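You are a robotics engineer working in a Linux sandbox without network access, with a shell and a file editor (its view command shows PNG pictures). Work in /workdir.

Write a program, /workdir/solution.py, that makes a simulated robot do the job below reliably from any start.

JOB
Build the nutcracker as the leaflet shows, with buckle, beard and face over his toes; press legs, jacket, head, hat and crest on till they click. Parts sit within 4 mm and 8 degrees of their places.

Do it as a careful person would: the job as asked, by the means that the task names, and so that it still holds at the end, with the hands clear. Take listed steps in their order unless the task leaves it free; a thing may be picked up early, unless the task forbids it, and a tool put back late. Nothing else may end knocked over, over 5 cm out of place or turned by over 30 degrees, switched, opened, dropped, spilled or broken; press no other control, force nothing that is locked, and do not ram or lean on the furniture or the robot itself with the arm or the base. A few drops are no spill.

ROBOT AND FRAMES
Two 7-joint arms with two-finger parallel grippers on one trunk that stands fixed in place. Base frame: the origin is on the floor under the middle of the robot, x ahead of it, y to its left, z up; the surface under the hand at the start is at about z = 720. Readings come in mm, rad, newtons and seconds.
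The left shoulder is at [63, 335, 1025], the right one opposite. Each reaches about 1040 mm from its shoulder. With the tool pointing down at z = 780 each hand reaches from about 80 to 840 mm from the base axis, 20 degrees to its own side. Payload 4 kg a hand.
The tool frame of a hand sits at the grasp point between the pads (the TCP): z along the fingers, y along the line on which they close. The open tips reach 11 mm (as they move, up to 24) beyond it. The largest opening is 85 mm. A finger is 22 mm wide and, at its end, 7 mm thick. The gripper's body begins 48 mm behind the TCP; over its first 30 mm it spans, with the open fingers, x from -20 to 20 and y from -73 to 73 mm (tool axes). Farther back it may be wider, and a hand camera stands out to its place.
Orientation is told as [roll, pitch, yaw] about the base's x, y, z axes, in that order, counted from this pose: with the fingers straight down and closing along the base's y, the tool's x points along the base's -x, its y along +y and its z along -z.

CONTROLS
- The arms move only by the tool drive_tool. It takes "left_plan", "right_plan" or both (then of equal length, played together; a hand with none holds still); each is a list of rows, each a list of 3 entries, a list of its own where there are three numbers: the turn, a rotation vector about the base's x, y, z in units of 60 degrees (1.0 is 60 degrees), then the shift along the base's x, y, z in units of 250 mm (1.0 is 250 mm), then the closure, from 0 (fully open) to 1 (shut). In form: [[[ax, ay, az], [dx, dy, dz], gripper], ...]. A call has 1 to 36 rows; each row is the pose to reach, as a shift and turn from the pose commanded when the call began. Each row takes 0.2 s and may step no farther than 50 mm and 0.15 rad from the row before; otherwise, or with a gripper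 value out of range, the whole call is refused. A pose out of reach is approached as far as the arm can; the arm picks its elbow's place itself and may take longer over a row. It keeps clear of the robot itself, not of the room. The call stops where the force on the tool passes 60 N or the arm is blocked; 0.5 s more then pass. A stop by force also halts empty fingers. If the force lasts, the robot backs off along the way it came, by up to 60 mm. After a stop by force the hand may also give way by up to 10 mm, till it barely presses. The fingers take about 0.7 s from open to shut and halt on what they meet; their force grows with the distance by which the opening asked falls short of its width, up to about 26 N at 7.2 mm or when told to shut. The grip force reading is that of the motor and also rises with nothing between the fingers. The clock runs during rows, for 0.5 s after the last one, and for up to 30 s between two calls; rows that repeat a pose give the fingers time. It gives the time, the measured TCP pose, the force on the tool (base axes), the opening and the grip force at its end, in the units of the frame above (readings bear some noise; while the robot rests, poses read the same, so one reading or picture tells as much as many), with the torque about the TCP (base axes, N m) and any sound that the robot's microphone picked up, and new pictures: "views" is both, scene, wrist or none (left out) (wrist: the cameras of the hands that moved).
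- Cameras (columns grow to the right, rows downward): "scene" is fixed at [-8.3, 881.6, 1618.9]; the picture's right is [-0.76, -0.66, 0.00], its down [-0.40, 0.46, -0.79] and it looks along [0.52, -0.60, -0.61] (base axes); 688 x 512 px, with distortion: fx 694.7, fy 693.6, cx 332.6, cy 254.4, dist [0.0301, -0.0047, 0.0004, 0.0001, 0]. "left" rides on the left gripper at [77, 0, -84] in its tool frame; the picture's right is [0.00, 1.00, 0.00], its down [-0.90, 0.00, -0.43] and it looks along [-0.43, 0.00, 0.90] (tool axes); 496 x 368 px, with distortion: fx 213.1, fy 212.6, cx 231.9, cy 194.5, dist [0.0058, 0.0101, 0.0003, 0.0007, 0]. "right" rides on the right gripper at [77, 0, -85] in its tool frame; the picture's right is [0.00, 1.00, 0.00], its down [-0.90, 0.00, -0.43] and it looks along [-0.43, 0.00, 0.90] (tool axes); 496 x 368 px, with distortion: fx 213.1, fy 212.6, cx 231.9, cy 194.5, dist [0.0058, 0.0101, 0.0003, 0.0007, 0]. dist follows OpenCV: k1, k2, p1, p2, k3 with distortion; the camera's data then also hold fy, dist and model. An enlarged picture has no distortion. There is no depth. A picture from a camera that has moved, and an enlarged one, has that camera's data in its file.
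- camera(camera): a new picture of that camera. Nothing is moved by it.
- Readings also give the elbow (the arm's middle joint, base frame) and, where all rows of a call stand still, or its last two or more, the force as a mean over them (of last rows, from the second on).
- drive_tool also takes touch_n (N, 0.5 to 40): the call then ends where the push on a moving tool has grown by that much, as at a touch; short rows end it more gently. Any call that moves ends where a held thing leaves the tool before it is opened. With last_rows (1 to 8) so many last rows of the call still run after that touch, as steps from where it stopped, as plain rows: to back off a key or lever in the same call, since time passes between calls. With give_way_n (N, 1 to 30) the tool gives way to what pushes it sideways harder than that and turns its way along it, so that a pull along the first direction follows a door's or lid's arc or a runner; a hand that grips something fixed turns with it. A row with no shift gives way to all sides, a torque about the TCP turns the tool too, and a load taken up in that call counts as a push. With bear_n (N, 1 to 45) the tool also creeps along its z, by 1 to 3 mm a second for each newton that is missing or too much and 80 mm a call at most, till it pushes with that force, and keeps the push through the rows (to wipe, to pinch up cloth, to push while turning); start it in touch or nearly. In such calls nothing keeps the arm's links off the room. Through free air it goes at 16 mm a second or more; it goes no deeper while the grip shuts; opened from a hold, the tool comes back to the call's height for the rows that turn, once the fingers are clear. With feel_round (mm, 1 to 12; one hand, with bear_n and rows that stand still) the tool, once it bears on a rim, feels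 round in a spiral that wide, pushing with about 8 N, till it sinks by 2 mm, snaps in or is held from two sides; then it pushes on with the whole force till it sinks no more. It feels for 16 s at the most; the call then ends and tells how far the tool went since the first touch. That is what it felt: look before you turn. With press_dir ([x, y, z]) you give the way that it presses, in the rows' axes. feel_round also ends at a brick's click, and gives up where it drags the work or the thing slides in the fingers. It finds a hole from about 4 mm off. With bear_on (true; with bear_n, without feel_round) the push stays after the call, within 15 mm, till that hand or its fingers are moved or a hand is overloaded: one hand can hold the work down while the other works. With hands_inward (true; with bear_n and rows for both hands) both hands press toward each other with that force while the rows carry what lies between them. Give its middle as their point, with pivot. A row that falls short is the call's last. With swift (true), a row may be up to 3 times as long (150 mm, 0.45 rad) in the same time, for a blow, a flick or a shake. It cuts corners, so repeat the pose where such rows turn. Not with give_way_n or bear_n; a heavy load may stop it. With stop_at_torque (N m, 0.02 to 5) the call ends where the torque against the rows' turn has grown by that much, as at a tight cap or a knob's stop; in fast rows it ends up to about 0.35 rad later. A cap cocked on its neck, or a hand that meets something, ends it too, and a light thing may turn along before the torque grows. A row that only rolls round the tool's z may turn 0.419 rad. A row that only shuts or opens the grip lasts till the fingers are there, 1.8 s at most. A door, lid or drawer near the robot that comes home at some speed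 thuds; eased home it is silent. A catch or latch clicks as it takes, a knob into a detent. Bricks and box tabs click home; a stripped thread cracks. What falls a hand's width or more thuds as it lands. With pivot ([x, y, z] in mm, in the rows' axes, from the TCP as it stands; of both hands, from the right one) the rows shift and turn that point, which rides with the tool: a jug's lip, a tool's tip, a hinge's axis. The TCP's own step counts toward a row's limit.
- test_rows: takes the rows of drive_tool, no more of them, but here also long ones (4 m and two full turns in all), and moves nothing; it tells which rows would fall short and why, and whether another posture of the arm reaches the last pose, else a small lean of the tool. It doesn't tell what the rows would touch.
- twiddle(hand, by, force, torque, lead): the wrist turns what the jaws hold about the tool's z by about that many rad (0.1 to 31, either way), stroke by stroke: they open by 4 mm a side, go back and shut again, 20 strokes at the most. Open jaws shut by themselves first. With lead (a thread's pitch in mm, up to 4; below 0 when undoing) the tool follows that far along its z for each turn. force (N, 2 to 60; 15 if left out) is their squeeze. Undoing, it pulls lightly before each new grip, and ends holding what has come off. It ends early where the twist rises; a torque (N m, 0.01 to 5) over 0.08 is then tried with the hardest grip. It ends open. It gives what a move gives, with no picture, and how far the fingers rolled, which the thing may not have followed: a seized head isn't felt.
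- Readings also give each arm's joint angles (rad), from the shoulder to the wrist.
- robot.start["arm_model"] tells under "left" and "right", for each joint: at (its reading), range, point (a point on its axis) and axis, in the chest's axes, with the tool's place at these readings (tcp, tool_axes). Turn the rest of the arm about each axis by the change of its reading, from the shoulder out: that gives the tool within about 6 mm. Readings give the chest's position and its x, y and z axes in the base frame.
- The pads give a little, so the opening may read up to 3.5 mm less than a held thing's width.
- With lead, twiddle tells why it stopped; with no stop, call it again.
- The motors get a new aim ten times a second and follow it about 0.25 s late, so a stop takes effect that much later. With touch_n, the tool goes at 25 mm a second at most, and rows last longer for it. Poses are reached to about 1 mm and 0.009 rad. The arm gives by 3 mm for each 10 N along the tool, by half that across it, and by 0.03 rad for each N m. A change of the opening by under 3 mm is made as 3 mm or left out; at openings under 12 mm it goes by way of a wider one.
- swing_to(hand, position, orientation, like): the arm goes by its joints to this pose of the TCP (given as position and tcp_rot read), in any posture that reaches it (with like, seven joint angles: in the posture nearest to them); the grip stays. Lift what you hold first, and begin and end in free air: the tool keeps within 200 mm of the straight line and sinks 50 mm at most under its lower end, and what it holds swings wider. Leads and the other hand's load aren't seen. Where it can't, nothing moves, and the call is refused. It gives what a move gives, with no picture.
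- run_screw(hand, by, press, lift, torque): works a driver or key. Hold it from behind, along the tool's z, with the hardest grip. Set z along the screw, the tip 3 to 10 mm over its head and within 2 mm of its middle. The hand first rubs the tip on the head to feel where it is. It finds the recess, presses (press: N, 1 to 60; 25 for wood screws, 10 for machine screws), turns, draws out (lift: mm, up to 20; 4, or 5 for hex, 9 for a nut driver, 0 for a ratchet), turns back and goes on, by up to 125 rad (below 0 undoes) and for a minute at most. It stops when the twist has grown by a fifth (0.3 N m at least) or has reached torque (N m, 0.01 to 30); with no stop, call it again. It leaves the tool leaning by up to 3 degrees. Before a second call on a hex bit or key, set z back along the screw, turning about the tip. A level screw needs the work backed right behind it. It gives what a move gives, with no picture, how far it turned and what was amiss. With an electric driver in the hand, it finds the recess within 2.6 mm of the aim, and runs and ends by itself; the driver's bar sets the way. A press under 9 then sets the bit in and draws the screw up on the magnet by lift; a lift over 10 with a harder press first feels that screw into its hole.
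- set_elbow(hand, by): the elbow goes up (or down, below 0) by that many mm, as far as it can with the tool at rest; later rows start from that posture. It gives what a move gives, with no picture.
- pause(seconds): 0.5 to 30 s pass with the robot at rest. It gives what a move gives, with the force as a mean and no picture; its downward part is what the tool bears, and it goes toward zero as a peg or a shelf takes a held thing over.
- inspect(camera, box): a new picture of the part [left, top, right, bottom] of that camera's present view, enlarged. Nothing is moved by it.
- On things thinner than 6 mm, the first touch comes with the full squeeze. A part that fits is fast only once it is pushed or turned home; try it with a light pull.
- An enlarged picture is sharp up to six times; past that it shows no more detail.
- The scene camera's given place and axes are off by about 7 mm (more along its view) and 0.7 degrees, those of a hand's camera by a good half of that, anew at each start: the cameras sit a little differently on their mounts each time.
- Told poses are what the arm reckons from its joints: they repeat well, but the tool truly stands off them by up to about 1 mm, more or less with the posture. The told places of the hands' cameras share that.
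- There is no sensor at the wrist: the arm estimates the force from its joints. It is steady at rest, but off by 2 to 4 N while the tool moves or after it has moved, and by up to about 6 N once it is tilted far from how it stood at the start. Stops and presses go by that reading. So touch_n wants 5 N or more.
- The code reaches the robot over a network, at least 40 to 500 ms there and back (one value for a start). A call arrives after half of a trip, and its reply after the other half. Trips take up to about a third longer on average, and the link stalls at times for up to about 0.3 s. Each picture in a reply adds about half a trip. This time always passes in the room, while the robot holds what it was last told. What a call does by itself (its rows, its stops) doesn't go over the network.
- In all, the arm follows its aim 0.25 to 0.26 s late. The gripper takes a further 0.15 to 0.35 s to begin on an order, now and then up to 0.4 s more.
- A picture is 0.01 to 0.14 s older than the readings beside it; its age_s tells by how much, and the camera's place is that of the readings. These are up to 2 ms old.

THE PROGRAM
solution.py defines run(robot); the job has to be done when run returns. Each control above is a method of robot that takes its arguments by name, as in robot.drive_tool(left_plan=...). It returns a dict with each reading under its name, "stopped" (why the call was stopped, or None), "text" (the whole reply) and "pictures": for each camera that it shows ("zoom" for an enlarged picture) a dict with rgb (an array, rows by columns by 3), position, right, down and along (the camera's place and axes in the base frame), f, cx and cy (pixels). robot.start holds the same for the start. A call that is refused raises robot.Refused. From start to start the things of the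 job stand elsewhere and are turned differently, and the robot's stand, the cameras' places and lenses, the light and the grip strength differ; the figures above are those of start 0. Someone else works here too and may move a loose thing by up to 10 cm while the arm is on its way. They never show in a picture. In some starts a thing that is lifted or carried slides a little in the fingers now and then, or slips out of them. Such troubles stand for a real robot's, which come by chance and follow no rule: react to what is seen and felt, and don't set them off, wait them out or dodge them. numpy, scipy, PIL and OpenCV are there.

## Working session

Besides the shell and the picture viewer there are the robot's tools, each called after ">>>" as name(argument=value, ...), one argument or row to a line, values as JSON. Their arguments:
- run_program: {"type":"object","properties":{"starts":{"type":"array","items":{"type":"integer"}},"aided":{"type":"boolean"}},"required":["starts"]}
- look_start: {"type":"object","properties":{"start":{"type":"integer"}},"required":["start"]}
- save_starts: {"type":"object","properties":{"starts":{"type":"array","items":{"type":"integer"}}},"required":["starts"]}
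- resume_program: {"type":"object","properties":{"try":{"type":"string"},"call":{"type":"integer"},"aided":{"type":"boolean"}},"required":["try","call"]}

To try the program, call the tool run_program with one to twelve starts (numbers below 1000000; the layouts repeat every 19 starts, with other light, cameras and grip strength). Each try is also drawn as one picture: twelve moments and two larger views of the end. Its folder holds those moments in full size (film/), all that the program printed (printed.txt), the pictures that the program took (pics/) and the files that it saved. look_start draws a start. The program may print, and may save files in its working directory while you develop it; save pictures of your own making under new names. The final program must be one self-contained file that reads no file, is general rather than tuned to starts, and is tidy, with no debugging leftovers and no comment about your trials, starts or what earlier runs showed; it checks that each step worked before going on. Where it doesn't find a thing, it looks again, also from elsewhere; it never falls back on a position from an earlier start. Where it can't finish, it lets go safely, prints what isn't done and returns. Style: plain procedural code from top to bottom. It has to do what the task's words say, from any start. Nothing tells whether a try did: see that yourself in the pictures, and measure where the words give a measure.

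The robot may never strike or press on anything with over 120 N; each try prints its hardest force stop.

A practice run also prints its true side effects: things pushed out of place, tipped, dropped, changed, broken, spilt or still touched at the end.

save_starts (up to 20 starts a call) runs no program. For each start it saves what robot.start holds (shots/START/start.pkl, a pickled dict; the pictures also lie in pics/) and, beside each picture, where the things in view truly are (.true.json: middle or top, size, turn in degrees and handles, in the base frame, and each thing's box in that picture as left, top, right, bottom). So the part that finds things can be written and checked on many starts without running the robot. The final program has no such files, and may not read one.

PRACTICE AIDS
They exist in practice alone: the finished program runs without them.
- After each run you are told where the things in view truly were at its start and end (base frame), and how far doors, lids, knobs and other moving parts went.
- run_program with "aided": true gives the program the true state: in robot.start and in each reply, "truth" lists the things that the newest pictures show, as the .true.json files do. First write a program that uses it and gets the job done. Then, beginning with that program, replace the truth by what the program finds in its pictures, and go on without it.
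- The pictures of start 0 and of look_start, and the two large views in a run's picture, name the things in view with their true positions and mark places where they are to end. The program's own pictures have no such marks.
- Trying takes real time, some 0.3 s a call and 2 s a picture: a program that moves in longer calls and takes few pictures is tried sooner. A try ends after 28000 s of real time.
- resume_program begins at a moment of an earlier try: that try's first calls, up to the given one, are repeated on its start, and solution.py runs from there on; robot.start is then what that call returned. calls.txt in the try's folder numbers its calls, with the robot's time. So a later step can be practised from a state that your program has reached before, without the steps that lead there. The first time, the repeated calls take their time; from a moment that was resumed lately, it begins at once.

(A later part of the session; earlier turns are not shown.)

```bash
cd /workdir && wc -l src/*.py && cat mk.sh && cat src/a_shapes.py
```

```text
  196 src/a_shapes.py
  227 src/b_vision.py
  344 src/c_arm.py
  344 src/d_look.py
  194 src/e_plan.py
  241 src/f_steps.py
 1546 total
#!/bin/bash
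cd /workdir
cat src/[a-f]_*.py > main.py
if [ "$1" = final ]; then cp main.py solution.py; else cat main.py dev/wrap.py > solution.py; fi
"""Builds the nutcracker: finds each part with the hand cameras, plans a grip for it and presses it on.

Lengths are in mm. A pose is a 4x4 matrix. A part's z is its upright axis and its front is -y.
"""
from itertools import product
from types import SimpleNamespace as Bag

import cv2
import numpy as np
from scipy.ndimage import maximum_filter
from scipy.optimize import least_squares
from scipy.spatial import ConvexHull, Delaunay, cKDTree
from scipy.spatial.transform import Rotation as Rot

UP = np.array([0.0, 0.0, 1.0])
COLOURS = ['red', 'gold', 'wood', 'skin', 'blue', 'green', 'white', 'black']


# ---------------------------------------------------------------- poses

def norm(v):
    return np.linalg.norm(v, axis=-1)


def unit(v):
    return v / np.maximum(norm(v), 1e-9)[..., None]


def ramp(value, low, high):
    return np.clip((value - low) / (high - low), 0, 1)


def frame(rot=np.eye(3), at=(0, 0, 0)):
    pose = np.eye(4)
    pose[:3, :3], pose[:3, 3] = rot, at
    return pose


def shift(*by):
    return frame(at=np.ravel(by))


def turn(axis, degrees):
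    return frame(Rot.from_euler(axis, degrees, degrees=True).as_matrix())


def levelled(pose):
    return shift(pose[:3, 3]) @ turn('z', np.degrees(np.arctan2(pose[1, 0], pose[0, 0])))


def spin(vector):
    return Rot.from_rotvec(vector).as_matrix()


def rotvec(rot):
    return Rot.from_matrix(rot).as_rotvec()


def inverse(pose):
    return np.linalg.inv(pose)


def apply(pose, points):
    return points @ pose[:3, :3].T + pose[:3, 3]


def apart(a, b):
    """Distance and angle (degrees) between two poses."""
    return norm(a[:3, 3] - b[:3, 3]), np.degrees(norm(rotvec(a[:3, :3] @ b[:3, :3].T)))


# ---------------------------------------------------------------- shapes of the things

def turned(colour, *profile, at=(0, 0), sides=24, arc=None, oval=1.0):
    """A round piece, from rows of (radius, height)."""
    a = np.radians(np.linspace(*arc, sides) if arc else np.arange(sides) * 360 / sides)
    return colour, np.array([np.c_[at[0] + r * np.cos(a), at[1] + oval * r * np.sin(a), np.full(sides, z)]
                             for r, z in profile])


def squared(colour, *profile, at=(0, 0)):
    """A four-sided piece, from rows of (half width, half depth, height[, shift along y])."""
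    return colour, np.array([[(at[0] + i * x, at[1] + sum(off) + j * y, z)
                              for i, j in ((1, -1), (1, 1), (-1, 1), (-1, -1))] for x, y, z, *off in profile], float)


def pair(make, x):
    return [make(x), make(-x)]


SHAPES = {
    'leaflet': [squared('white', (210, 1.5, 0, 1.5), (210, 1.5, 265, 154.5)),
                squared('white', (210, 94, 0, 99), (210, 94, 3, 99))],
    'board': [squared('wood', (85, 115, 0), (85, 115, 20.5)),
              squared('wood', (28, 11.2, 20.5), (28, 11.2, 109.5), at=(0, 75))],
    'plinth': [squared('green', (65, 47, 0), (65, 47, 23), (64, 46, 24)),
               turned('hole', (5.5, 24), at=(-47, -28), sides=12),
               *pair(lambda x: turned('wood', (4, 24), (4, 35.8), (2.8, 37), at=(x, 0), sides=12), 14.5),
               *pair(lambda x: turned('black', (9.5, 24), (8.7, 28.6), (6.7, 32.7), (3.6, 35.2), (0.5, 36.2),
                                      at=(x, -24), sides=16, oval=1.16), 14.5)],
    'leg': [turned('black', (11.8, 0), (11.8, 6), (10.7, 13), (12.1, 36.6)),
            turned('gold', (13, 36.6), (13, 41), (11.6, 42)), turned('white', (11.6, 42), (12.6, 68)),
            turned('wood', (4, 68), (4, 77.5), (2.6, 79), sides=12), turned('hole', (5.3, 0), sides=12)],
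    'skirt': [turned('gold', (29, 0), (29, 4.9), sides=32), turned('red', (29, 4.9), (28.6, 11), (25.1, 28), sides=32),
              squared('wood', (9, 9, 28), (9, 9, 49.5), (7.5, 7.5, 51))],
    'belt': [turned('black', (25.2, 0), (26, 0.8), (26, 10.2), (25.2, 11), sides=32),
             squared('hole', (9.3, 9.3, 11)), squared('hole', (10.3, 10.3, 0)),
             squared('gold', (7.9, 1.4, 0.5), (7.9, 1.4, 10.5), at=(0, -26.8))],
    'jacket': [turned('red', (24, 0), (25, 1), (28, 57), (27, 58), sides=32), turned('gold', (12.5, 58), (12.5, 66)),
               squared('wood', (7, 7, 66), (7, 7, 75.5), (5.5, 5.5, 77)), squared('hole', (10.4, 10.4, 0)),
               *pair(lambda x: squared('hole', (5.3, 6.3, 58), at=(x, 0)), 19.5),
               squared('red', (5, 3.6, 3, 38.5), (5, 3.6, 52, 29.4)),
               squared('white', (1, 3.3, 28.4, -26.8), (11, 3.3, 43.8, -28.8), (11, 3.3, 63.9, -28.8))],
    'arm': [squared('gold', (18.9, 10.8, 0), (18.9, 10.8, 5), (17.9, 9.8, 6.2)),
            squared('wood', (3, 4, -12.5), (4, 5, -11.5), (4, 5, 0), at=(-13.3, 0)),
            turned('gold', (10.6, -7.4), (10.6, 0), at=(7.7, 0), sides=20),
            turned('red', (8.4, -58), (10.4, -7.4), at=(7.7, 0), sides=20),
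            turned('gold', (9.1, -64), (9.1, -58), at=(7.7, 0), sides=20),
            turned('white', (3.5, -76), (7.6, -71), (6.5, -64), at=(7.7, 0), sides=12)],
    'head': [turned('white', (27.2, 2), (27.2, 21), (24.2, 40.7), sides=20, arc=(-15, 195)),
             turned('skin', (22.6, 0), (23.6, 1), (24, 41), (23, 42), sides=32),
             squared('skin', (3.6, 5.5, 18, -25.5), (1.5, 2, 31, -22)),
             turned('wood', (6, 42), (6, 51.5), (4.5, 53), sides=16), squared('hole', (8.3, 8.3, 0))],
    'hat': [turned('gold', (26, 0), (26, 7.6), sides=32), turned('blue', (26, 7.6), (25, 8.9), (27.4, 34.7), sides=32),
            turned('gold', (27.4, 34.7), (28.1, 38.9), sides=32), turned('blue', (28.1, 38.9), (27, 40), sides=32),
            turned('wood', (3.5, 40), (3.5, 47.8), (2.3, 49), sides=12), turned('hole', (7.2, 0), sides=16)],
    'crest': [turned('gold', (9, 0), (9, 9.4), (6.35, 12.3), (9, 15.7), (9.5, 20.4), (6.9, 25.2), (1.7, 28.3), sides=20),
              turned('hole', (4.9, 0), sides=12)],
    'staff': [turned('white', (4.4, 0), (4.4, 137), sides=16),
              turned('gold', (6.9, 137), (6.9, 150), (4.1, 152), (9, 157.5), (9, 164), (3, 171), sides=16)],
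}


def build(pieces, spacing):
    """Turns pieces into convex solids (for sight lines), points on their edges and coloured points on their skin."""
    solids, edges, skin = [], [], []
    for colour, rings in pieces:
        count, sides = rings.shape[:2]
        after = np.roll(rings, -1, 1)
        if colour == 'hole':
            out = UP if rings[0, 0, 2] > 0 else -UP
            edges += [(a, b, out, out, True) for a, b in zip(rings[0], after[0])]
            continue
        faces = unit(np.cross(after[1:] - rings[:-1], rings[1:] - after[:-1]))
        around = np.concatenate([np.tile(-UP, (1, sides, 1)), faces, np.tile(UP, (1, sides, 1))])
        for i, j in np.ndindex(count, sides):
            edges.append((rings[i, j], after[i, j], around[i, j], around[i + 1, j], around[i, j] @ around[i + 1, j] < 0.85))
        for i, j in np.ndindex(count - 1, sides):
            edges.append((rings[i, j], rings[i + 1, j], faces[i, j - 1], faces[i, j], sides == 4))
        for i in range(count - 1):
            normals = np.vstack([faces[i], -UP, UP])
            solids.append(np.c_[normals, np.sum(normals * np.vstack([rings[i], rings[i, 0], rings[i + 1, 0]]), 1)])
        middles = np.repeat(rings[[0, -1]].mean(1, keepdims=True), sides, 1)
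        low = np.concatenate([middles[:1], rings])
        high = np.concatenate([rings, middles[1:]])
        corners = np.array([low, np.roll(low, -1, 1), np.roll(high, -1, 1), high]).reshape(4, -1, 3)
        for a, b, c in (corners[[0, 1, 2]], corners[[0, 2, 3]]):
            area = norm(np.cross(b - a, c - a)) / 2
            skin.append(np.c_[a, b, c, around.reshape(-1, 3), area, np.full(len(a), COLOURS.index(colour))])
    rows = []
    for a, b, left, right, sharp in edges:
        steps = int(norm(b - a) / spacing * 1.5 + 0.75)
        rows += [np.r_[a + (b - a) * (i + 0.5) / steps, unit(b - a), left, right, sharp] for i in range(steps)]
    rows, skin = np.array(rows), np.vstack(skin)
    area = np.cumsum(skin[:, 12])
    marks = np.arange(0.5, area[-1] / spacing ** 2)
    skin = skin[np.searchsorted(area, marks * spacing ** 2)]
    u, v = np.sqrt(marks * 0.7548777 % 1)[:, None], (marks * 0.5698403 % 1)[:, None]
    points = (1 - u) * skin[:, :3] + u * (1 - v) * skin[:, 3:6] + u * v * skin[:, 6:9]
    outer = ~inside(solids, points + 0.3 * skin[:, 9:12])
    corners = np.vstack([rings.reshape(-1, 3) for _, rings in pieces])
    return Bag(solids=solids, edge=rows[:, :3], along=rows[:, 3:6], left=rows[:, 6:9], right=rows[:, 9:12],
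               sharp=rows[:, 12] > 0, skin=points[outer], normal=skin[outer, 9:12], colour=skin[outer, 13].astype(int),
               corners=corners, middle=(corners.min(0) + corners.max(0)) / 2,
               radius=norm(corners.max(0) - corners.min(0)) / 2)


def inside(solids, points):
    return np.any([(points @ planes[:, :3].T < planes[:, 3]).all(1) for planes in solids], 0)


def hidden(solids, points, eye):
    """Which of the points have one of the solids between them and the eye."""
    rays = unit(eye - points)
    start = points + 0.4 * rays
    out = np.zeros(len(points), bool)
    for planes in solids:
        rate = rays @ planes[:, :3].T
        meet = (planes[:, 3] - 0.03 - start @ planes[:, :3].T) / np.where(np.abs(rate) < 1e-9, 1e-9, rate)
        enter = np.where(rate < 0, meet, 0).max(1).clip(0)
        out |= enter < np.minimum(np.where(rate >= 0, meet, 1e4).min(1), norm(eye - points))
    return out


SPACING = {'leaflet': 12, 'board': 5, 'plinth': 3, 'crest': 1.3}
MODELS = {kind: build(pieces, SPACING.get(kind, 2)) for kind, pieces in SHAPES.items()}
```

```bash
cd /workdir && cat src/b_vision.py
```

```text
def merged(members):
    """One model from several, given as (model, pose) pairs."""
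    whole = Bag(solids=[solid for model, pose in members for solid in moved_solids(model.solids, pose)])
    for key in ('edge', 'skin', 'corners'):
        setattr(whole, key, np.vstack([apply(pose, getattr(model, key)) for model, pose in members]))
    for key in ('along', 'left', 'right', 'normal'):
        setattr(whole, key, np.vstack([getattr(model, key) @ pose[:3, :3].T for model, pose in members]))
    for key in ('sharp', 'colour'):
        setattr(whole, key, np.concatenate([getattr(model, key) for model, _ in members]))
    whole.middle = (whole.corners.min(0) + whole.corners.max(0)) / 2
    return whole


def moved_solids(solids, pose):
    turned_normals = [planes[:, :3] @ pose[:3, :3].T for planes in solids]
    return [np.c_[normals, planes[:, 3] + normals @ pose[:3, 3]] for normals, planes in zip(turned_normals, solids)]


def lying(kind, roll):
    """The pose in which a part lies along x on the plane z = 0, rolled by so many degrees."""
    model = MODELS[kind]
    poses = [turn('y', 90 + pitch) @ turn('z', roll) for pitch in np.arange(-12, 30, 0.5)]
    centre = model.skin.mean(0)
    pose = min(poses, key=lambda p: -apply(p, model.corners - centre)[:, 2].min())
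    middle = apply(pose, model.middle * UP)
    return shift(-middle[0], -middle[1], -apply(pose, model.corners)[:, 2].min()) @ pose


# ---------------------------------------------------------------- fitting shapes to pictures

def likeness(rgb):
    """How well each pixel agrees with each of the COLOURS, from 0 to 1."""
    hue, sat, val = cv2.split(cv2.cvtColor(np.float32(rgb / 255), cv2.COLOR_RGB2HSV))
    hue = (hue + 60) % 360 - 60

    def band(a, b, c, d):
        return ramp(hue, a, b) * ramp(hue, d, c)

    return np.float32(np.dstack([
        band(-35, -15, 10, 20) * ramp(sat, 0.15, 0.35),
        band(22, 32, 56, 72) * ramp(sat, 0.15, 0.42) * ramp(val, 0.08, 0.2),
        band(12, 25, 55, 80) * ramp(sat, 0.06, 0.16) * ramp(val, 0.15, 0.35),
        band(2, 12, 40, 60) * ramp(sat + 0.1 * ramp(val, 0.7, 0.95), 0.12, 0.22) * ramp(sat, 0.72, 0.55) * ramp(val, 0.2, 0.5),
        band(190, 210, 240, 265) * ramp(sat, 0.13, 0.3),
        band(75, 115, 175, 200) * ramp(sat, 0.04, 0.12),
        ramp(sat, 0.4, 0.2) * ramp(val, 0.1, 0.42),
        ramp(sat * val, 0.17, 0.07) * (1 - 0.5 * ramp(val, 0.35, 0.7))]))


def view_of(picture, eye_error, gain):
    axes = Rot.from_matrix(np.c_[picture['right'], picture['down'], picture['along']]).as_matrix()
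    told = frame(axes, picture['position'])
    rgb = cv2.GaussianBlur(np.float32(picture['rgb']), (0, 0), 0.8)
    return Bag(told=told, pose=told @ eye_error, f=picture['f'], centre=np.array([picture['cx'], picture['cy']]),
               size=np.array(rgb.shape[1::-1]), rgb=rgb, tone=12 * np.sqrt(rgb + 6), like=likeness(rgb / gain), blockers=[])


def project(view, points):
    """Pixels of the points, and the points in the camera's frame."""
    local = (points - view.pose[:3, 3]) @ view.pose[:3, :3]
    return view.centre + view.f * local[..., :2] / np.maximum(local[..., 2:], 1), local


def in_picture(view, points):
    pixels, local = project(view, points)
    return (pixels > 3).all(-1) & (pixels < view.size - 4).all(-1) & (local[..., 2] > 20)


def sample(image, pixels):
    where = np.float32(pixels).reshape(len(pixels), -1, 2)
    values = cv2.remap(image, where, None, cv2.INTER_LINEAR, borderMode=cv2.BORDER_REPLICATE)
    return values.reshape(pixels.shape[:-1] + image.shape[2:])


def visible(model, pose, view, most, whole=False):
    """The edge points and skin points that the camera sees; with whole, also those outside its picture or covered."""
    eye = apply(inverse(pose), view.pose[:3, 3])
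    rays = unit(eye - model.edge)
    left, right = np.sum(rays * model.left, 1), np.sum(rays * model.right, 1)
    edges = np.flatnonzero((left * right < 0) | (model.sharp & (left > 0) & (right > 0)))
    edges = edges[::1 + len(model.edge) // (4 * most)]
    skin = np.arange(0, len(model.skin), 1 + len(model.skin) // (2 * most))
    facing = np.sum(unit(eye - model.skin[skin]) * model.normal[skin], 1)
    skin, facing = skin[facing > 0.2], facing[facing > 0.2]
    points = np.vstack([model.edge[edges], model.skin[skin]])
    world = apply(pose, points)
    seen = np.ones(len(points), bool) if whole else in_picture(view, world)
    seen[seen] = ~hidden(model.solids, points[seen], eye)
    if not whole:
        seen[seen] = ~hidden(view.blockers, world[seen], view.pose[:3, 3])
    on_edge, on_skin = seen[:len(edges)], seen[len(edges):]
    edges, skin = edges[on_edge], skin[on_skin]
    share = np.bincount(model.colour, minlength=len(COLOURS))[model.colour[skin]] / len(model.colour)
    return Bag(edge=model.edge[edges], along=model.along[edges], length=norm(np.cross(rays[edges], model.along[edges])),
               skin=model.skin[skin], colour=model.colour[skin], area=facing[on_skin] * np.minimum(share ** -0.5, 4))


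def edge_normals(view, seen, pose):
    pixels, local = project(view, apply(pose, seen.edge))
    tangent = unit(project(view, apply(pose, seen.edge + 0.1 * seen.along))[0] - pixels)
    return pixels, local, tangent, np.c_[-tangent[:, 1], tangent[:, 0]]


def match_edges(view, seen, pose, reach):
    """For each edge point: how many pixels off the nearest clear edge lies, how clear it is, and how the point
    moves across it per mm along the base's axes."""
    pixels, local, tangent, normal = edge_normals(view, seen, pose)
    steps = np.arange(-np.ceil(reach) - 2, np.ceil(reach) + 2.1)
    strips = (pixels[:, None, None] + normal[:, None, None] * steps[:, None, None]
              + tangent[:, None, None] * np.array([[-2], [0], [2]]))
    profile = sample(view.tone, strips).mean(2)
    slope = norm(profile[:, 2:] - profile[:, :-2]) / 2
    before, peak, after = slope[:, :-2], slope[:, 1:-1], slope[:, 2:]
    worth = ((peak >= before) & (peak > after)) * peak / (peak + 4) * np.exp(-(steps[2:-2] / reach) ** 2)
    best = np.arange(len(worth)), worth.argmax(1)
    before, peak, after = before[best], peak[best], after[best]
    offset = steps[2:-2][best[1]] + np.clip(0.5 * (after - before) / np.maximum(2 * peak - before - after, 1e-6), -1, 1)
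    rate = view.f / local[:, 2:] * np.c_[normal, -np.sum(normal * local[:, :2], 1) / local[:, 2]]
    return offset, ramp(peak, 1, 4.5) * (worth[best] > 0), rate @ view.pose[:3, :3].T


def pixel_size(view, point):
    return project(view, point)[1][2] / view.f


def refine(model, start, view, axes, slack, reach):
    """Pulls the model's edges onto the picture's. Slack tells how far it may shift along and turn about the axes."""
    pose, hub = start, model.middle * UP
    mm = pixel_size(view, apply(pose, hub))
    to_axes = np.kron(np.eye(2), axes.T)
    stiffness = to_axes.T @ np.diag(1 / np.r_[slack[:3], np.radians(slack[3:])] ** 2) @ to_axes
    for count, span in enumerate(np.geomspace(max(reach / mm, 2), max(0.7 / mm, 1.8), 8)):
        if count % 3 == 0:
            seen = visible(model, pose, view, 700)
        if len(seen.edge) < 12:
            break
        offset, clear, rate = match_edges(view, seen, pose, span)
        centre = apply(pose, hub)
        jacobian = np.c_[rate, np.cross(apply(pose, seen.edge) - centre, rate)]
        weight = clear * seen.length / (1 + (offset / (0.4 * span)) ** 2)
        weight *= 60 / len(weight) / max(0.25 / mm, 0.4) ** 2
        drift = np.r_[apply(start, hub) - centre, rotvec(start[:3, :3] @ pose[:3, :3].T)]
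        step = np.linalg.solve(jacobian.T @ (jacobian * weight[:, None]) + stiffness,
                               jacobian.T @ (weight * offset) + stiffness @ drift)
        pose = frame(spin(step[3:]), centre + step[:3]) @ shift(-centre) @ pose
    return pose


def evidence(model, pose, view):
    """Sums of (edges met, edges in sight, colours met, colours in sight)."""
    seen = visible(model, pose, view, 1500)
    if min(len(seen.edge), len(seen.skin)) < 12:
        return np.array([0, 1, 0, 1.0])
    near = max(0.6 / pixel_size(view, apply(pose, model.middle)), 1.2)
    offset, clear, _ = match_edges(view, seen, pose, near)
    like = sample(view.like[..., :4], project(view, apply(pose, seen.skin))[0])
    like = np.c_[like, sample(view.like[..., 4:], project(view, apply(pose, seen.skin))[0])]
    return np.array([seen.length @ (clear * ramp(np.abs(offset), 1.6 * near, 0.6 * near)), seen.length.sum(),
                     seen.area @ like[np.arange(len(like)), seen.colour], seen.area.sum()])


def ranking(sums):
    """Scores rows of evidence against each other, so that explaining more of the picture counts."""
    return ((sums[..., 0] - 0.3 * sums[..., 1]) / sums[..., 1].max()
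            + (sums[..., 2] - 0.35 * sums[..., 3]) / sums[..., 3].max())


def coarse_maps(view, shrink):
    """Small pictures: edge strength in 8 directions, then likeness to each colour, inside a neutral border."""
    size = tuple(np.maximum(view.size * shrink, 8).astype(int).tolist())
    small = cv2.resize(view.tone, size, interpolation=cv2.INTER_AREA)
    gx, gy = cv2.Sobel(small, -1, 1, 0) / 8, cv2.Sobel(small, -1, 0, 1) / 8
    xx, xy, yy = (gx * gx).sum(2), (gx * gy).sum(2), (gy * gy).sum(2)
    strength, angle = ramp(np.sqrt(xx + yy), 1.5, 12) ** 0.7, np.arctan2(2 * xy, xx - yy)
    maps = [cv2.dilate(np.float32(strength * np.cos(angle - k * np.pi / 4).clip(0) ** 2), np.ones((2, 2))) for k in range(8)]
    maps = [cv2.GaussianBlur(m, (0, 0), 0.7) for m in maps]
    maps += [cv2.resize(like, size, interpolation=cv2.INTER_AREA) for like in cv2.split(view.like)]
    return np.pad(np.array(maps), ((0, 0), (1, 1), (1, 1)), constant_values=0.3), np.array(size)


def best_shifts(model, view, guesses, span, step, axes=None):
    """Slides each guess along the axes; gives its best pose and a rough score for each, the most promising first."""
    counts = [np.arange(-(reach // step), reach // step + 1) * step for reach in span]
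    offsets = np.stack(np.meshgrid(*counts), -1).reshape(-1, 3) @ (np.eye(3) if axes is None else axes).T
    maps, size = coarse_maps(view, min(1, pixel_size(view, apply(guesses[0], model.middle)) / (0.6 * step)))
    slides = np.float32(offsets @ view.pose[:3, :3])
    poses, sums = [], []
    for guess in guesses:
        seen = visible(model, guess, view, 220, whole=True)
        normal = edge_normals(view, seen, guess)[3]
        layer = np.r_[np.round(np.arctan2(normal[:, 1], normal[:, 0]) * 8 / np.pi).astype(int) % 8, 8 + seen.colour]
        local = np.float32(project(view, apply(guess, np.vstack([seen.edge, seen.skin])))[1])
        scale = np.float32(view.f) / np.maximum(local[:, 2, None] + slides[:, 2], 1)
        u, v = [np.clip(((local[:, k, None] + slides[:, k]) * scale + np.float32(view.centre[k] + 0.5))
                        * np.float32(size[k] / view.size[k]) + 1, 0, size[k] + 1).astype(int) for k in (0, 1)]
        values = maps[layer[:, None], v, u]
        edges, colours = seen.length @ values[:len(normal)], seen.area @ values[len(normal):]
        best = np.argmax(edges / (seen.length.sum() + 1) + colours / (seen.area.sum() + 1))
        poses.append(shift(offsets[best]) @ guess)
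        sums.append([edges[best], seen.length.sum(), colours[best], seen.area.sum()])
    sums = np.array(sums) + 1e-6
    return [(poses[i], sums[i, 0] / sums[i, 1] + sums[i, 2] / sums[i, 3]) for i in np.argsort(-ranking(sums))]


def locate(model, view, guesses, span, step, slack, axes=None, tries=3, keep=1):
    """The pose near one of the guesses that best explains the picture, with its quality (0 to 1).

    Span tells how far to search along each of the axes. With no axes the thing rests on a level top: then x runs
    along a lying thing, which is free to roll about it. So many first guesses as keep tells are also tried in place.
    """
    starts = []
    for pose, _ in best_shifts(model, view, guesses, span, step, axes):
        if len(starts) < tries and all(apart(pose, other)[1] > 3 * tries for other in starts):
            starts.append(pose)
    fits = []
    for pose in guesses[:keep] + starts:
        own_axes, own_slack = axes, np.array(slack, float)
        if axes is None:
            own_axes = turn('z', np.degrees(np.arctan2(pose[1, 2], pose[0, 2])))[:3, :3]
            own_slack[3] = 20 if pose[2, 2] < 0.7 else slack[3]
        fits.append(refine(model, pose, view, own_axes, own_slack, 1.5 * step))
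    sums = np.array([evidence(model, pose, view) for pose in fits])
    best = (ranking(sums) + 0.02 * (np.arange(len(fits)) == 0)).argmax()
    edges, colours = sums[best, 0] / sums[best, 1], sums[best, 2] / sums[best, 3]
    return Bag(pose=fits[best], quality=edges ** 0.6 * colours ** 0.4)
```

```bash
cd /workdir && cat src/c_arm.py
```

```text
# ---------------------------------------------------------------- what the program knows

JOB = Bag()
HANDS = {}
DOWN = frame(np.diag([-1.0, 1.0, -1.0]))
UPPER_ARM, FOREARM, WRIST_TO_TCP = 420.8, 314.4, 309.5


class GiveUp(Exception):
    pass


def begin(robot):
    vars(JOB).update(robot=robot, reply=robot.start, table=720.0, poses={}, placed={}, shunned=[], grips={}, top=None,
                     clicks=0)
    for name, side in (('left', 1), ('right', -1)):
        picture = robot.start['pictures'][name]
        hand = HANDS[name] = Bag(name=name, side=side, shoulder=np.array([61, 333 * side, 1025.0]), opening=85.0,
                                 eye_error=np.eye(4), gain=np.array([1.04, 1, 0.95]), load=None, hold=None)
        hand.lens = view_of(picture, hand.eye_error, hand.gain)
        hand.mount = inverse(tool(hand)) @ hand.lens.told


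def kind_of(name):
    return name.split()[0]


def model_of(name):
    return MODELS[kind_of(name)]


def reading(hand, what):
    return np.array(JOB.reply[f'{hand.name}_{what}'], float)


def tool(hand):
    return frame(Rot.from_euler('xyz', reading(hand, 'tcp_rot')).as_matrix(), reading(hand, 'position')) @ DOWN


def set_pose(name, pose):
    """Notes where a thing is; the figure goes with its plinth."""
    JOB.poses[name] = pose if name in STEPS else levelled(pose)
    if name == 'plinth':
        JOB.poses.update({part: JOB.poses[name] @ place for part, place in JOB.placed.items()})


# ---------------------------------------------------------------- reach and clearance

def tip(gap):
    """How far the finger tips stand beyond the TCP at this opening."""
    return np.sqrt(57.15 ** 2 - (gap / 2 - 5) ** 2) - 32.1


def hand_boxes(gap):
    """The hand as boxes (x from, to, y from, to, z from, to) in the tool frame, each mirrored in y."""
    g, t = gap / 2, tip(gap)
    wide = max(g + 36, 70)
    knuckle = -47 - 11 * ramp(gap, 66, 35)
    return np.array([[-11, 11, g, g + 7.5, t - 38, t], [-8, 8, g, g + 14, t - 40, t - 6],
                     [-20, 20, 0.6 * g, g + 35, -60, t - 39], [-20, 20, -wide, wide, -90, knuckle],
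                     [-20, 20, -min(g + 46, wide), min(g + 46, wide), -70, -47],
                     [-27, 27, -39, 39, -230, -88], [-38, 38, -27, 27, -230, -99], [-54, -29, -18, 18, -120, -82],
                     [37, 98, -14, 14, -124, -81], [0, 80, -47, 47, -172, -137], [-52, 52, -52, 52, -360, -230]])


def load_boxes(name):
    return np.array([np.c_[rings.min((0, 1)), rings.max((0, 1))].ravel()
                     for colour, rings in SHAPES[kind_of(name)] if colour != 'hole'])


def box_distance(poses, boxes, points, mirror=True):
    """For each pose, the least distance from its boxes to the points (below 0 where they overlap)."""
    middles, halves = np.float32(boxes[:, ::2] + boxes[:, 1::2]) / 2, np.float32(boxes[:, 1::2] - boxes[:, ::2]) / 2
    low, high = (middles - halves).min(0) - 40, (middles + halves).max(0) + 40
    out = np.full(len(poses), 40.0)
    for i, pose in enumerate(np.float32(poses)):
        local = pose[:3, :3].T @ points.T - (pose[:3, 3] @ pose[:3, :3])[:, None]
        if mirror:
            local[1] = np.abs(local[1])
        local = local[:, ((local > low[:, None]) & (local < high[:, None])).all(0)]
        if local.size:
            out[i] = min(40, (np.abs(local - middles[:, :, None]) - halves[:, :, None]).max(1).min())
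    return out


def above_table(poses, boxes):
    """How far the lowest corner of the boxes stands above the table."""
    up = poses[..., 2, :3].copy()
    up[..., 1] = -np.abs(up[..., 1])
    lowest = np.minimum(up[..., None, :] * boxes[..., ::2], up[..., None, :] * boxes[..., 1::2]).sum(-1).min(-1)
    return poses[..., 2, 3] + lowest - JOB.table


def obstacles(without=None):
    """Points on everything that stands on the table."""
    clouds = [np.array([[0, 0, 0]])]
    for name, pose in JOB.poses.items():
        if name != without:
            model = model_of(name)
            every = max(1, round((4.5 / SPACING.get(kind_of(name), 2)) ** 2))
            clouds.append(apply(pose, np.vstack([model.skin[::every], model.edge[model.sharp][::3]])))
    points = np.vstack(clouds)
    points = np.float32(points[np.abs(points[:, 2] - JOB.table) > 0.5])
    return Bag(points=points, tree=cKDTree(points))


def posture(hand, poses):
    """The arm with its elbow up: wrist and elbow, stretch, wrist bend, the forearm's roll and the whole roll."""
    fingers = poses[..., :3, 2]
    wrist = poses[..., :3, 3] - WRIST_TO_TCP * fingers
    stretch, out = norm(wrist - hand.shoulder), unit(wrist - hand.shoulder)
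    along = np.clip((UPPER_ARM ** 2 - FOREARM ** 2 + stretch ** 2) / (2 * stretch), 0, UPPER_ARM - 0.5)[..., None]
    hinge = unit(np.cross(UP, out))
    lift = np.sqrt(UPPER_ARM ** 2 - along ** 2) * np.cross(out, hinge)
    forearm = unit(wrist - hand.shoulder - along * out - lift)
    across = np.cross(hinge, forearm)
    cosine = np.sum(forearm * fingers, -1)
    closing = poses[..., :3, 1]
    closing = closing - (np.sum(closing * forearm, -1) / (1.0001 + cosine))[..., None] * (forearm + fingers)
    return Bag(wrist=wrist, hub=hand.shoulder + along * out, lift=lift, hinge=hinge, stretch=stretch,
               bend=np.arccos(cosine.clip(-1, 1)),
               roll=np.arctan2(np.sum(fingers * hinge, -1), np.sum(fingers * across, -1)),
               twist=np.arctan2(np.sum(closing * across, -1), -np.sum(closing * hinge, -1)))


def in_reach(arm):
    return (arm.stretch > 290) & (arm.stretch < 731) & (arm.bend < 1.95)


def wrap(angle):
    return (angle + np.pi) % (2 * np.pi) - np.pi


def effort(hand, poses):
    """How awkward the poses are for the arm; endless where it can't reach them, or a little above them."""
    arm = posture(hand, poses)
    raised = norm(arm.wrist + 30 * UP - hand.shoulder)
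    cost = (1.2 * ramp(raised, 660, 730) ** 2 + ramp(arm.bend, 1.6, 1.95) + 0.3 * ramp(arm.bend, 0.4, 0.1)
            + 0.5 * ramp(np.abs(wrap(arm.twist - arm.roll)), 2.2, np.pi) + 0.5 * ramp(np.abs(arm.roll), 1.2, 2.2)
            + 0.4 * np.arccos(-poses[..., 2, 2].clip(-1, 1)) ** 2 + ramp(arm.hub[..., 2] + arm.lift[..., 2], 1425, 1445))
    failures = sum((np.sum(poses[..., :3, :3] * pose[:3, :3], (-1, -2)) > 2.8) & (norm(poses[..., :3, 3] - pose[:3, 3]) < 45)
                   for shunned_hand, pose in JOB.shunned if shunned_hand is hand)
    fair = in_reach(arm) & (raised < 729) & (poses[..., 2, 2] < 0.2) & (hand.side * arm.wrist[..., 1] > -180)
    return np.where(fair & (failures < 3), cost + 2 * failures, np.inf)


def clearance(hand, poses, gap, cloud, loaded=False):
    """The least room around the hand, its forearm and, if loaded, what it holds."""
    boxes = hand_boxes(gap)
    room = np.minimum(box_distance(poses, boxes, cloud.points), above_table(poses, boxes))
    if loaded:
        room = np.minimum(room, box_distance(poses @ hand.hold, load_boxes(hand.load), cloud.points, mirror=False))
        corners = apply(hand.hold, model_of(hand.load).corners)
        room = np.minimum(room, (poses[:, 2, :3] @ corners.T).min(1) + poses[:, 2, 3] - JOB.table)
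    arm = posture(hand, poses)
    sideways = norm(arm.lift)[:, None] * arm.hinge
    elbows = np.array([arm.hub + arm.lift * np.cos(a) + sideways * np.sin(a) for a in (-0.9, 0, 0.9)])
    spots = np.array([arm.wrist + (elbows - arm.wrist) * share for share in (0.2, 0.45, 0.7, 1)])
    return np.minimum(room, cloud.tree.query(spots, distance_upper_bound=100)[0].min((0, 1)) - 55)


# ---------------------------------------------------------------- moving

def between(start, end, turns=0, step=20, angle=0.12):
    """Poses from after start up to end: a straight shift, the shortest swing and a roll with extra whole turns."""
    axis = np.cross(start[:3, 2], end[:3, 2])
    swing = unit(axis) * np.arctan2(norm(axis), start[:3, 2] @ end[:3, 2])
    roll = rotvec((spin(swing) @ start[:3, :3]).T @ end[:3, :3])[2] + 2 * np.pi * turns
    way = end[:3, 3] - start[:3, 3]
    count = int(np.ceil(max(norm(way) / step, np.hypot(norm(swing), roll) / angle, 1)))
    shares = np.arange(1, count + 1)[:, None] / count
    poses = np.tile(np.eye(4), (count, 1, 1))
    poses[:, :3, :3] = spin(shares * swing) @ start[:3, :3] @ spin(shares * roll * UP)
    poses[:, :3, 3] = start[:3, 3] + shares * way
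    return poses


def rows_of(hand, start, poses):
    """The poses as rows; a turn goes on counting past half a circle."""
    rows, before = [], np.zeros(3)
    for pose in poses:
        short = rotvec(pose[:3, :3] @ start[:3, :3].T)
        before = min(short, short - 2 * np.pi * unit(short), key=lambda vector: norm(vector - before))
        rows.append([(before / np.radians(60)).tolist(), ((pose[:3, 3] - start[:3, 3]) / 250).tolist(),
                     float(np.clip(1 - hand.opening / 85, 0, 1))])
    return {f'{hand.name}_plan': rows}


def drive(hand, poses, **options):
    """Plays the poses as rows. Tells whether all were reached with no stop."""
    start, poses = tool(hand), list(poses)
    while poses:
        count = next((i for i, pose in enumerate(poses) if i == 36 or apart(start, pose)[1] > 150), len(poses))
        JOB.reply = JOB.robot.drive_tool(**rows_of(hand, start, poses[:count]), **options)
        JOB.clicks += 'snap' in JOB.reply['text']
        if JOB.reply['stopped'] or 'as far as the arm can' in JOB.reply['text']:
            return False
        start, poses = poses[count - 1], poses[count:]
    return True


def slide(hand, pose, step=20, **options):
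    """A short straight move."""
    return drive(hand, [*between(tool(hand), pose, step=step, angle=0.08), pose], **options)


def settle(hand, pose, point=np.zeros(3)):
    """Nudges the hand until this point of the tool frame stands where the pose has it."""
    for share in (1, 0.7, 0.7, 0.7):
        now = tool(hand)
        miss = apply(pose, point) - apply(now, point)
        if apart(now, pose)[1] > 0.8:
            slide(hand, pose)
        elif norm(miss * [1, 1, 0.5]) > 0.8:
            slide(hand, shift(miss * share) @ now)


def fingers(hand, opening):
    hand.opening = opening
    drive(hand, [tool(hand)])
    return float(reading(hand, 'finger_gap'))


def reachable(hand, poses):
    """Asks the robot whether the arm can follow these poses from where it stands."""
    picked = np.unique(np.linspace(0, len(poses) - 1, min(len(poses), 36)).round().astype(int))
    try:
        return 'every row is in reach' in JOB.robot.test_rows(**rows_of(hand, tool(hand), np.array(poses)[picked]))['text']
    except JOB.robot.Refused:
        return False


def ways_out(hand, pose, room, margin, wanted):
    """About so many chains of straight moves from this pose into the open, with no less room on the way than there."""
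    home = unit((hand.shoulder - pose[:3, 3]) * [1, 1, 0])
    usual = [UP, UP + 0.5 * home, -pose[:3, 2], UP + 1.5 * home, 0.2 * UP + home]
    around = [apply(turn('z', heading), home) + rise * UP for heading in range(0, 360, 30) for rise in (0.1, 1)]
    chain, reached, roots = [pose], [], []
    found = [chain] if room(pose[None])[0] >= margin else []
    for _ in range(5):
        least = min(room(chain[-1][None])[0] - 1, margin)
        for directions in (usual, around):
            for direction in unit(np.array(directions)):
                poses = np.array([shift(direction * far) @ chain[-1] for far in np.r_[7, 15:330:15]])
                rooms = np.full(len(poses), -np.inf)
                for part in np.split(np.arange(len(poses)), [2, 8]):
                    rooms[part] = np.where(in_reach(posture(hand, poses[part])), room(poses[part]), -np.inf)
                    if rooms[part].min() < least:
                        break
                good = np.cumprod(rooms >= least) > 0
                found += [chain + [out] for out in poses[good & (rooms >= margin)][::3]]
                reached += [(chain + [out], spare) for out, spare in zip(poses[good], rooms[good])]
            if len(found) >= wanted:
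                return found
        if not reached:
            break
        roots.append(chain[-1][:3, 3])
        chain = max(reached, key=lambda end: 20 * min(end[1], margin) + norm(end[0][-1][:3, 3] - roots).min())[0]
    return found


def routes(hand, goal):
    """Yields clear routes to the goal, the shortest first: the poses out of the start's surroundings, the extra
    turns on the way across, and the poses into the goal's."""
    start, cloud = tool(hand), obstacles(hand.load)
    gap = max(hand.opening, reading(hand, 'finger_gap'))
    joints = reading(hand, 'joint angles')
    rolled = hand.side * (joints[6] + joints[4])

    def room(poses):
        return clearance(hand, poses, gap, cloud, hand.load is not None)

    def length(chains):
        places = np.array([pose[:3, 3] for pose in chains[0] + chains[1]])
        off_table = 340 * ramp(places[:, 0], 570, 400).max() if hand.load else 0
        return norm(np.diff(places, axis=0)).sum() + off_table

    twists = [np.unwrap(np.r_[rolled, posture(hand, between(start, goal, turns)).twist])[-1] for turns in (0, -1, 1)]
    roll = np.clip(posture(hand, goal).roll, -1.6, 1.6)
    windings = sorted((abs(twist - roll) - 0.5 * (turns == 0), turns) for twist, turns in zip(twists, (0, -1, 1)))
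    for margin, wanted in ((22, 8), (10, 8), (8, 150)):
        outs, ins = [ways_out(hand, pose, room, margin, wanted) for pose in (start, goal)]
        pairs = sorted(product(outs[::1 + len(outs) // 80], [chain[::-1] for chain in ins[::1 + len(ins) // 80]]), key=length)
        for _, turns in windings[:2]:
            given = 0
            for out, into in pairs[:20] + pairs[20::1 + len(pairs) // (100 + wanted)]:
                poses = between(out[-1], into[0], turns)
                if (in_reach(posture(hand, poses)).all() and room(poses[2::5]).min(initial=40) >= margin
                        and room(poses).min() >= margin):
                    yield out, turns, into
                    given += 1
                    if given == 2:
                        break


def along(stops, step, angle, turns=0):
    """Poses that lead through the stops, with a halt at each."""
    return [pose for start, end in zip(stops, stops[1:]) if turns or max(apart(start, end)) > 0.01
            for pose in [*between(start, end, turns, step, angle), end]]


def travel(hand, goal, then=()):
    """Goes to the goal by a clear route, provided that the arm can go on from there through the poses in then."""
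    other = HANDS['left' if hand.name == 'right' else 'right']
    mine, theirs = [other.side * np.r_[pose[1, 3], posture(hand, pose).wrist[1]] for pose in (goal, tool(other))]
    if theirs.min() - mine.max() < 400 and apart(tool(other), park_pose(other))[0] > 30:
        park(other)
    for out, turns, into in routes(hand, goal):
        across = [out[-1], into[0]]
        if reachable(hand, along(out, 40, 0.2) + along(across, 40, 0.2, turns) + along(into, 40, 0.2) + [goal, *then]):
            speed = (45, 0.14) if hand.load else (75, 0.3)
            poses = along(out, 30, 0.12) + along(across, *speed, turns) + along(into, 30, 0.12)
            return drive(hand, poses + [goal], swift=hand.load is None)
    return False


def park_pose(hand):
    return shift(430, 600 * hand.side, 1000) @ turn('y', -5) @ turn('z', 180) @ DOWN


def tangled(hand):
    """Whether the arm has wound itself into a posture that hems it in."""
    joints = reading(hand, 'joint angles')
    return abs(joints[0]) > 2 or joints[1] < 0 or abs(joints[2]) > 1.8 or abs(joints[4]) > 2 or joints[5] < 0


def park(hand):
    """Takes the hand out of the other's way, and untangles its arm."""
    pose = park_pose(hand)
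    if travel(hand, pose) and not tangled(hand):
        return
    if apart(tool(hand), pose)[0] > 100 and not travel(hand, frame(tool(hand)[:3, :3], pose[:3, 3])):
        raise GiveUp(f'the {hand.name} arm finds no way back')
    angles = Rot.from_matrix((pose @ DOWN)[:3, :3]).as_euler('xyz')
    JOB.reply = JOB.robot.swing_to(hand=hand.name, position=pose[:3, 3].tolist(), orientation=angles.tolist(),
                                   like=[-0.7, 0.3, 0, 1.7, 0, 1.1, 0.7])


def within_reach(hand, pose):
    """The pose, drawn toward the shoulder as far as the arm needs."""
    arm = posture(hand, pose)
    return shift(unit((hand.shoulder - arm.wrist) * [1, 1, 0]) * max(0, arm.stretch - 720) * 1.15) @ pose
```

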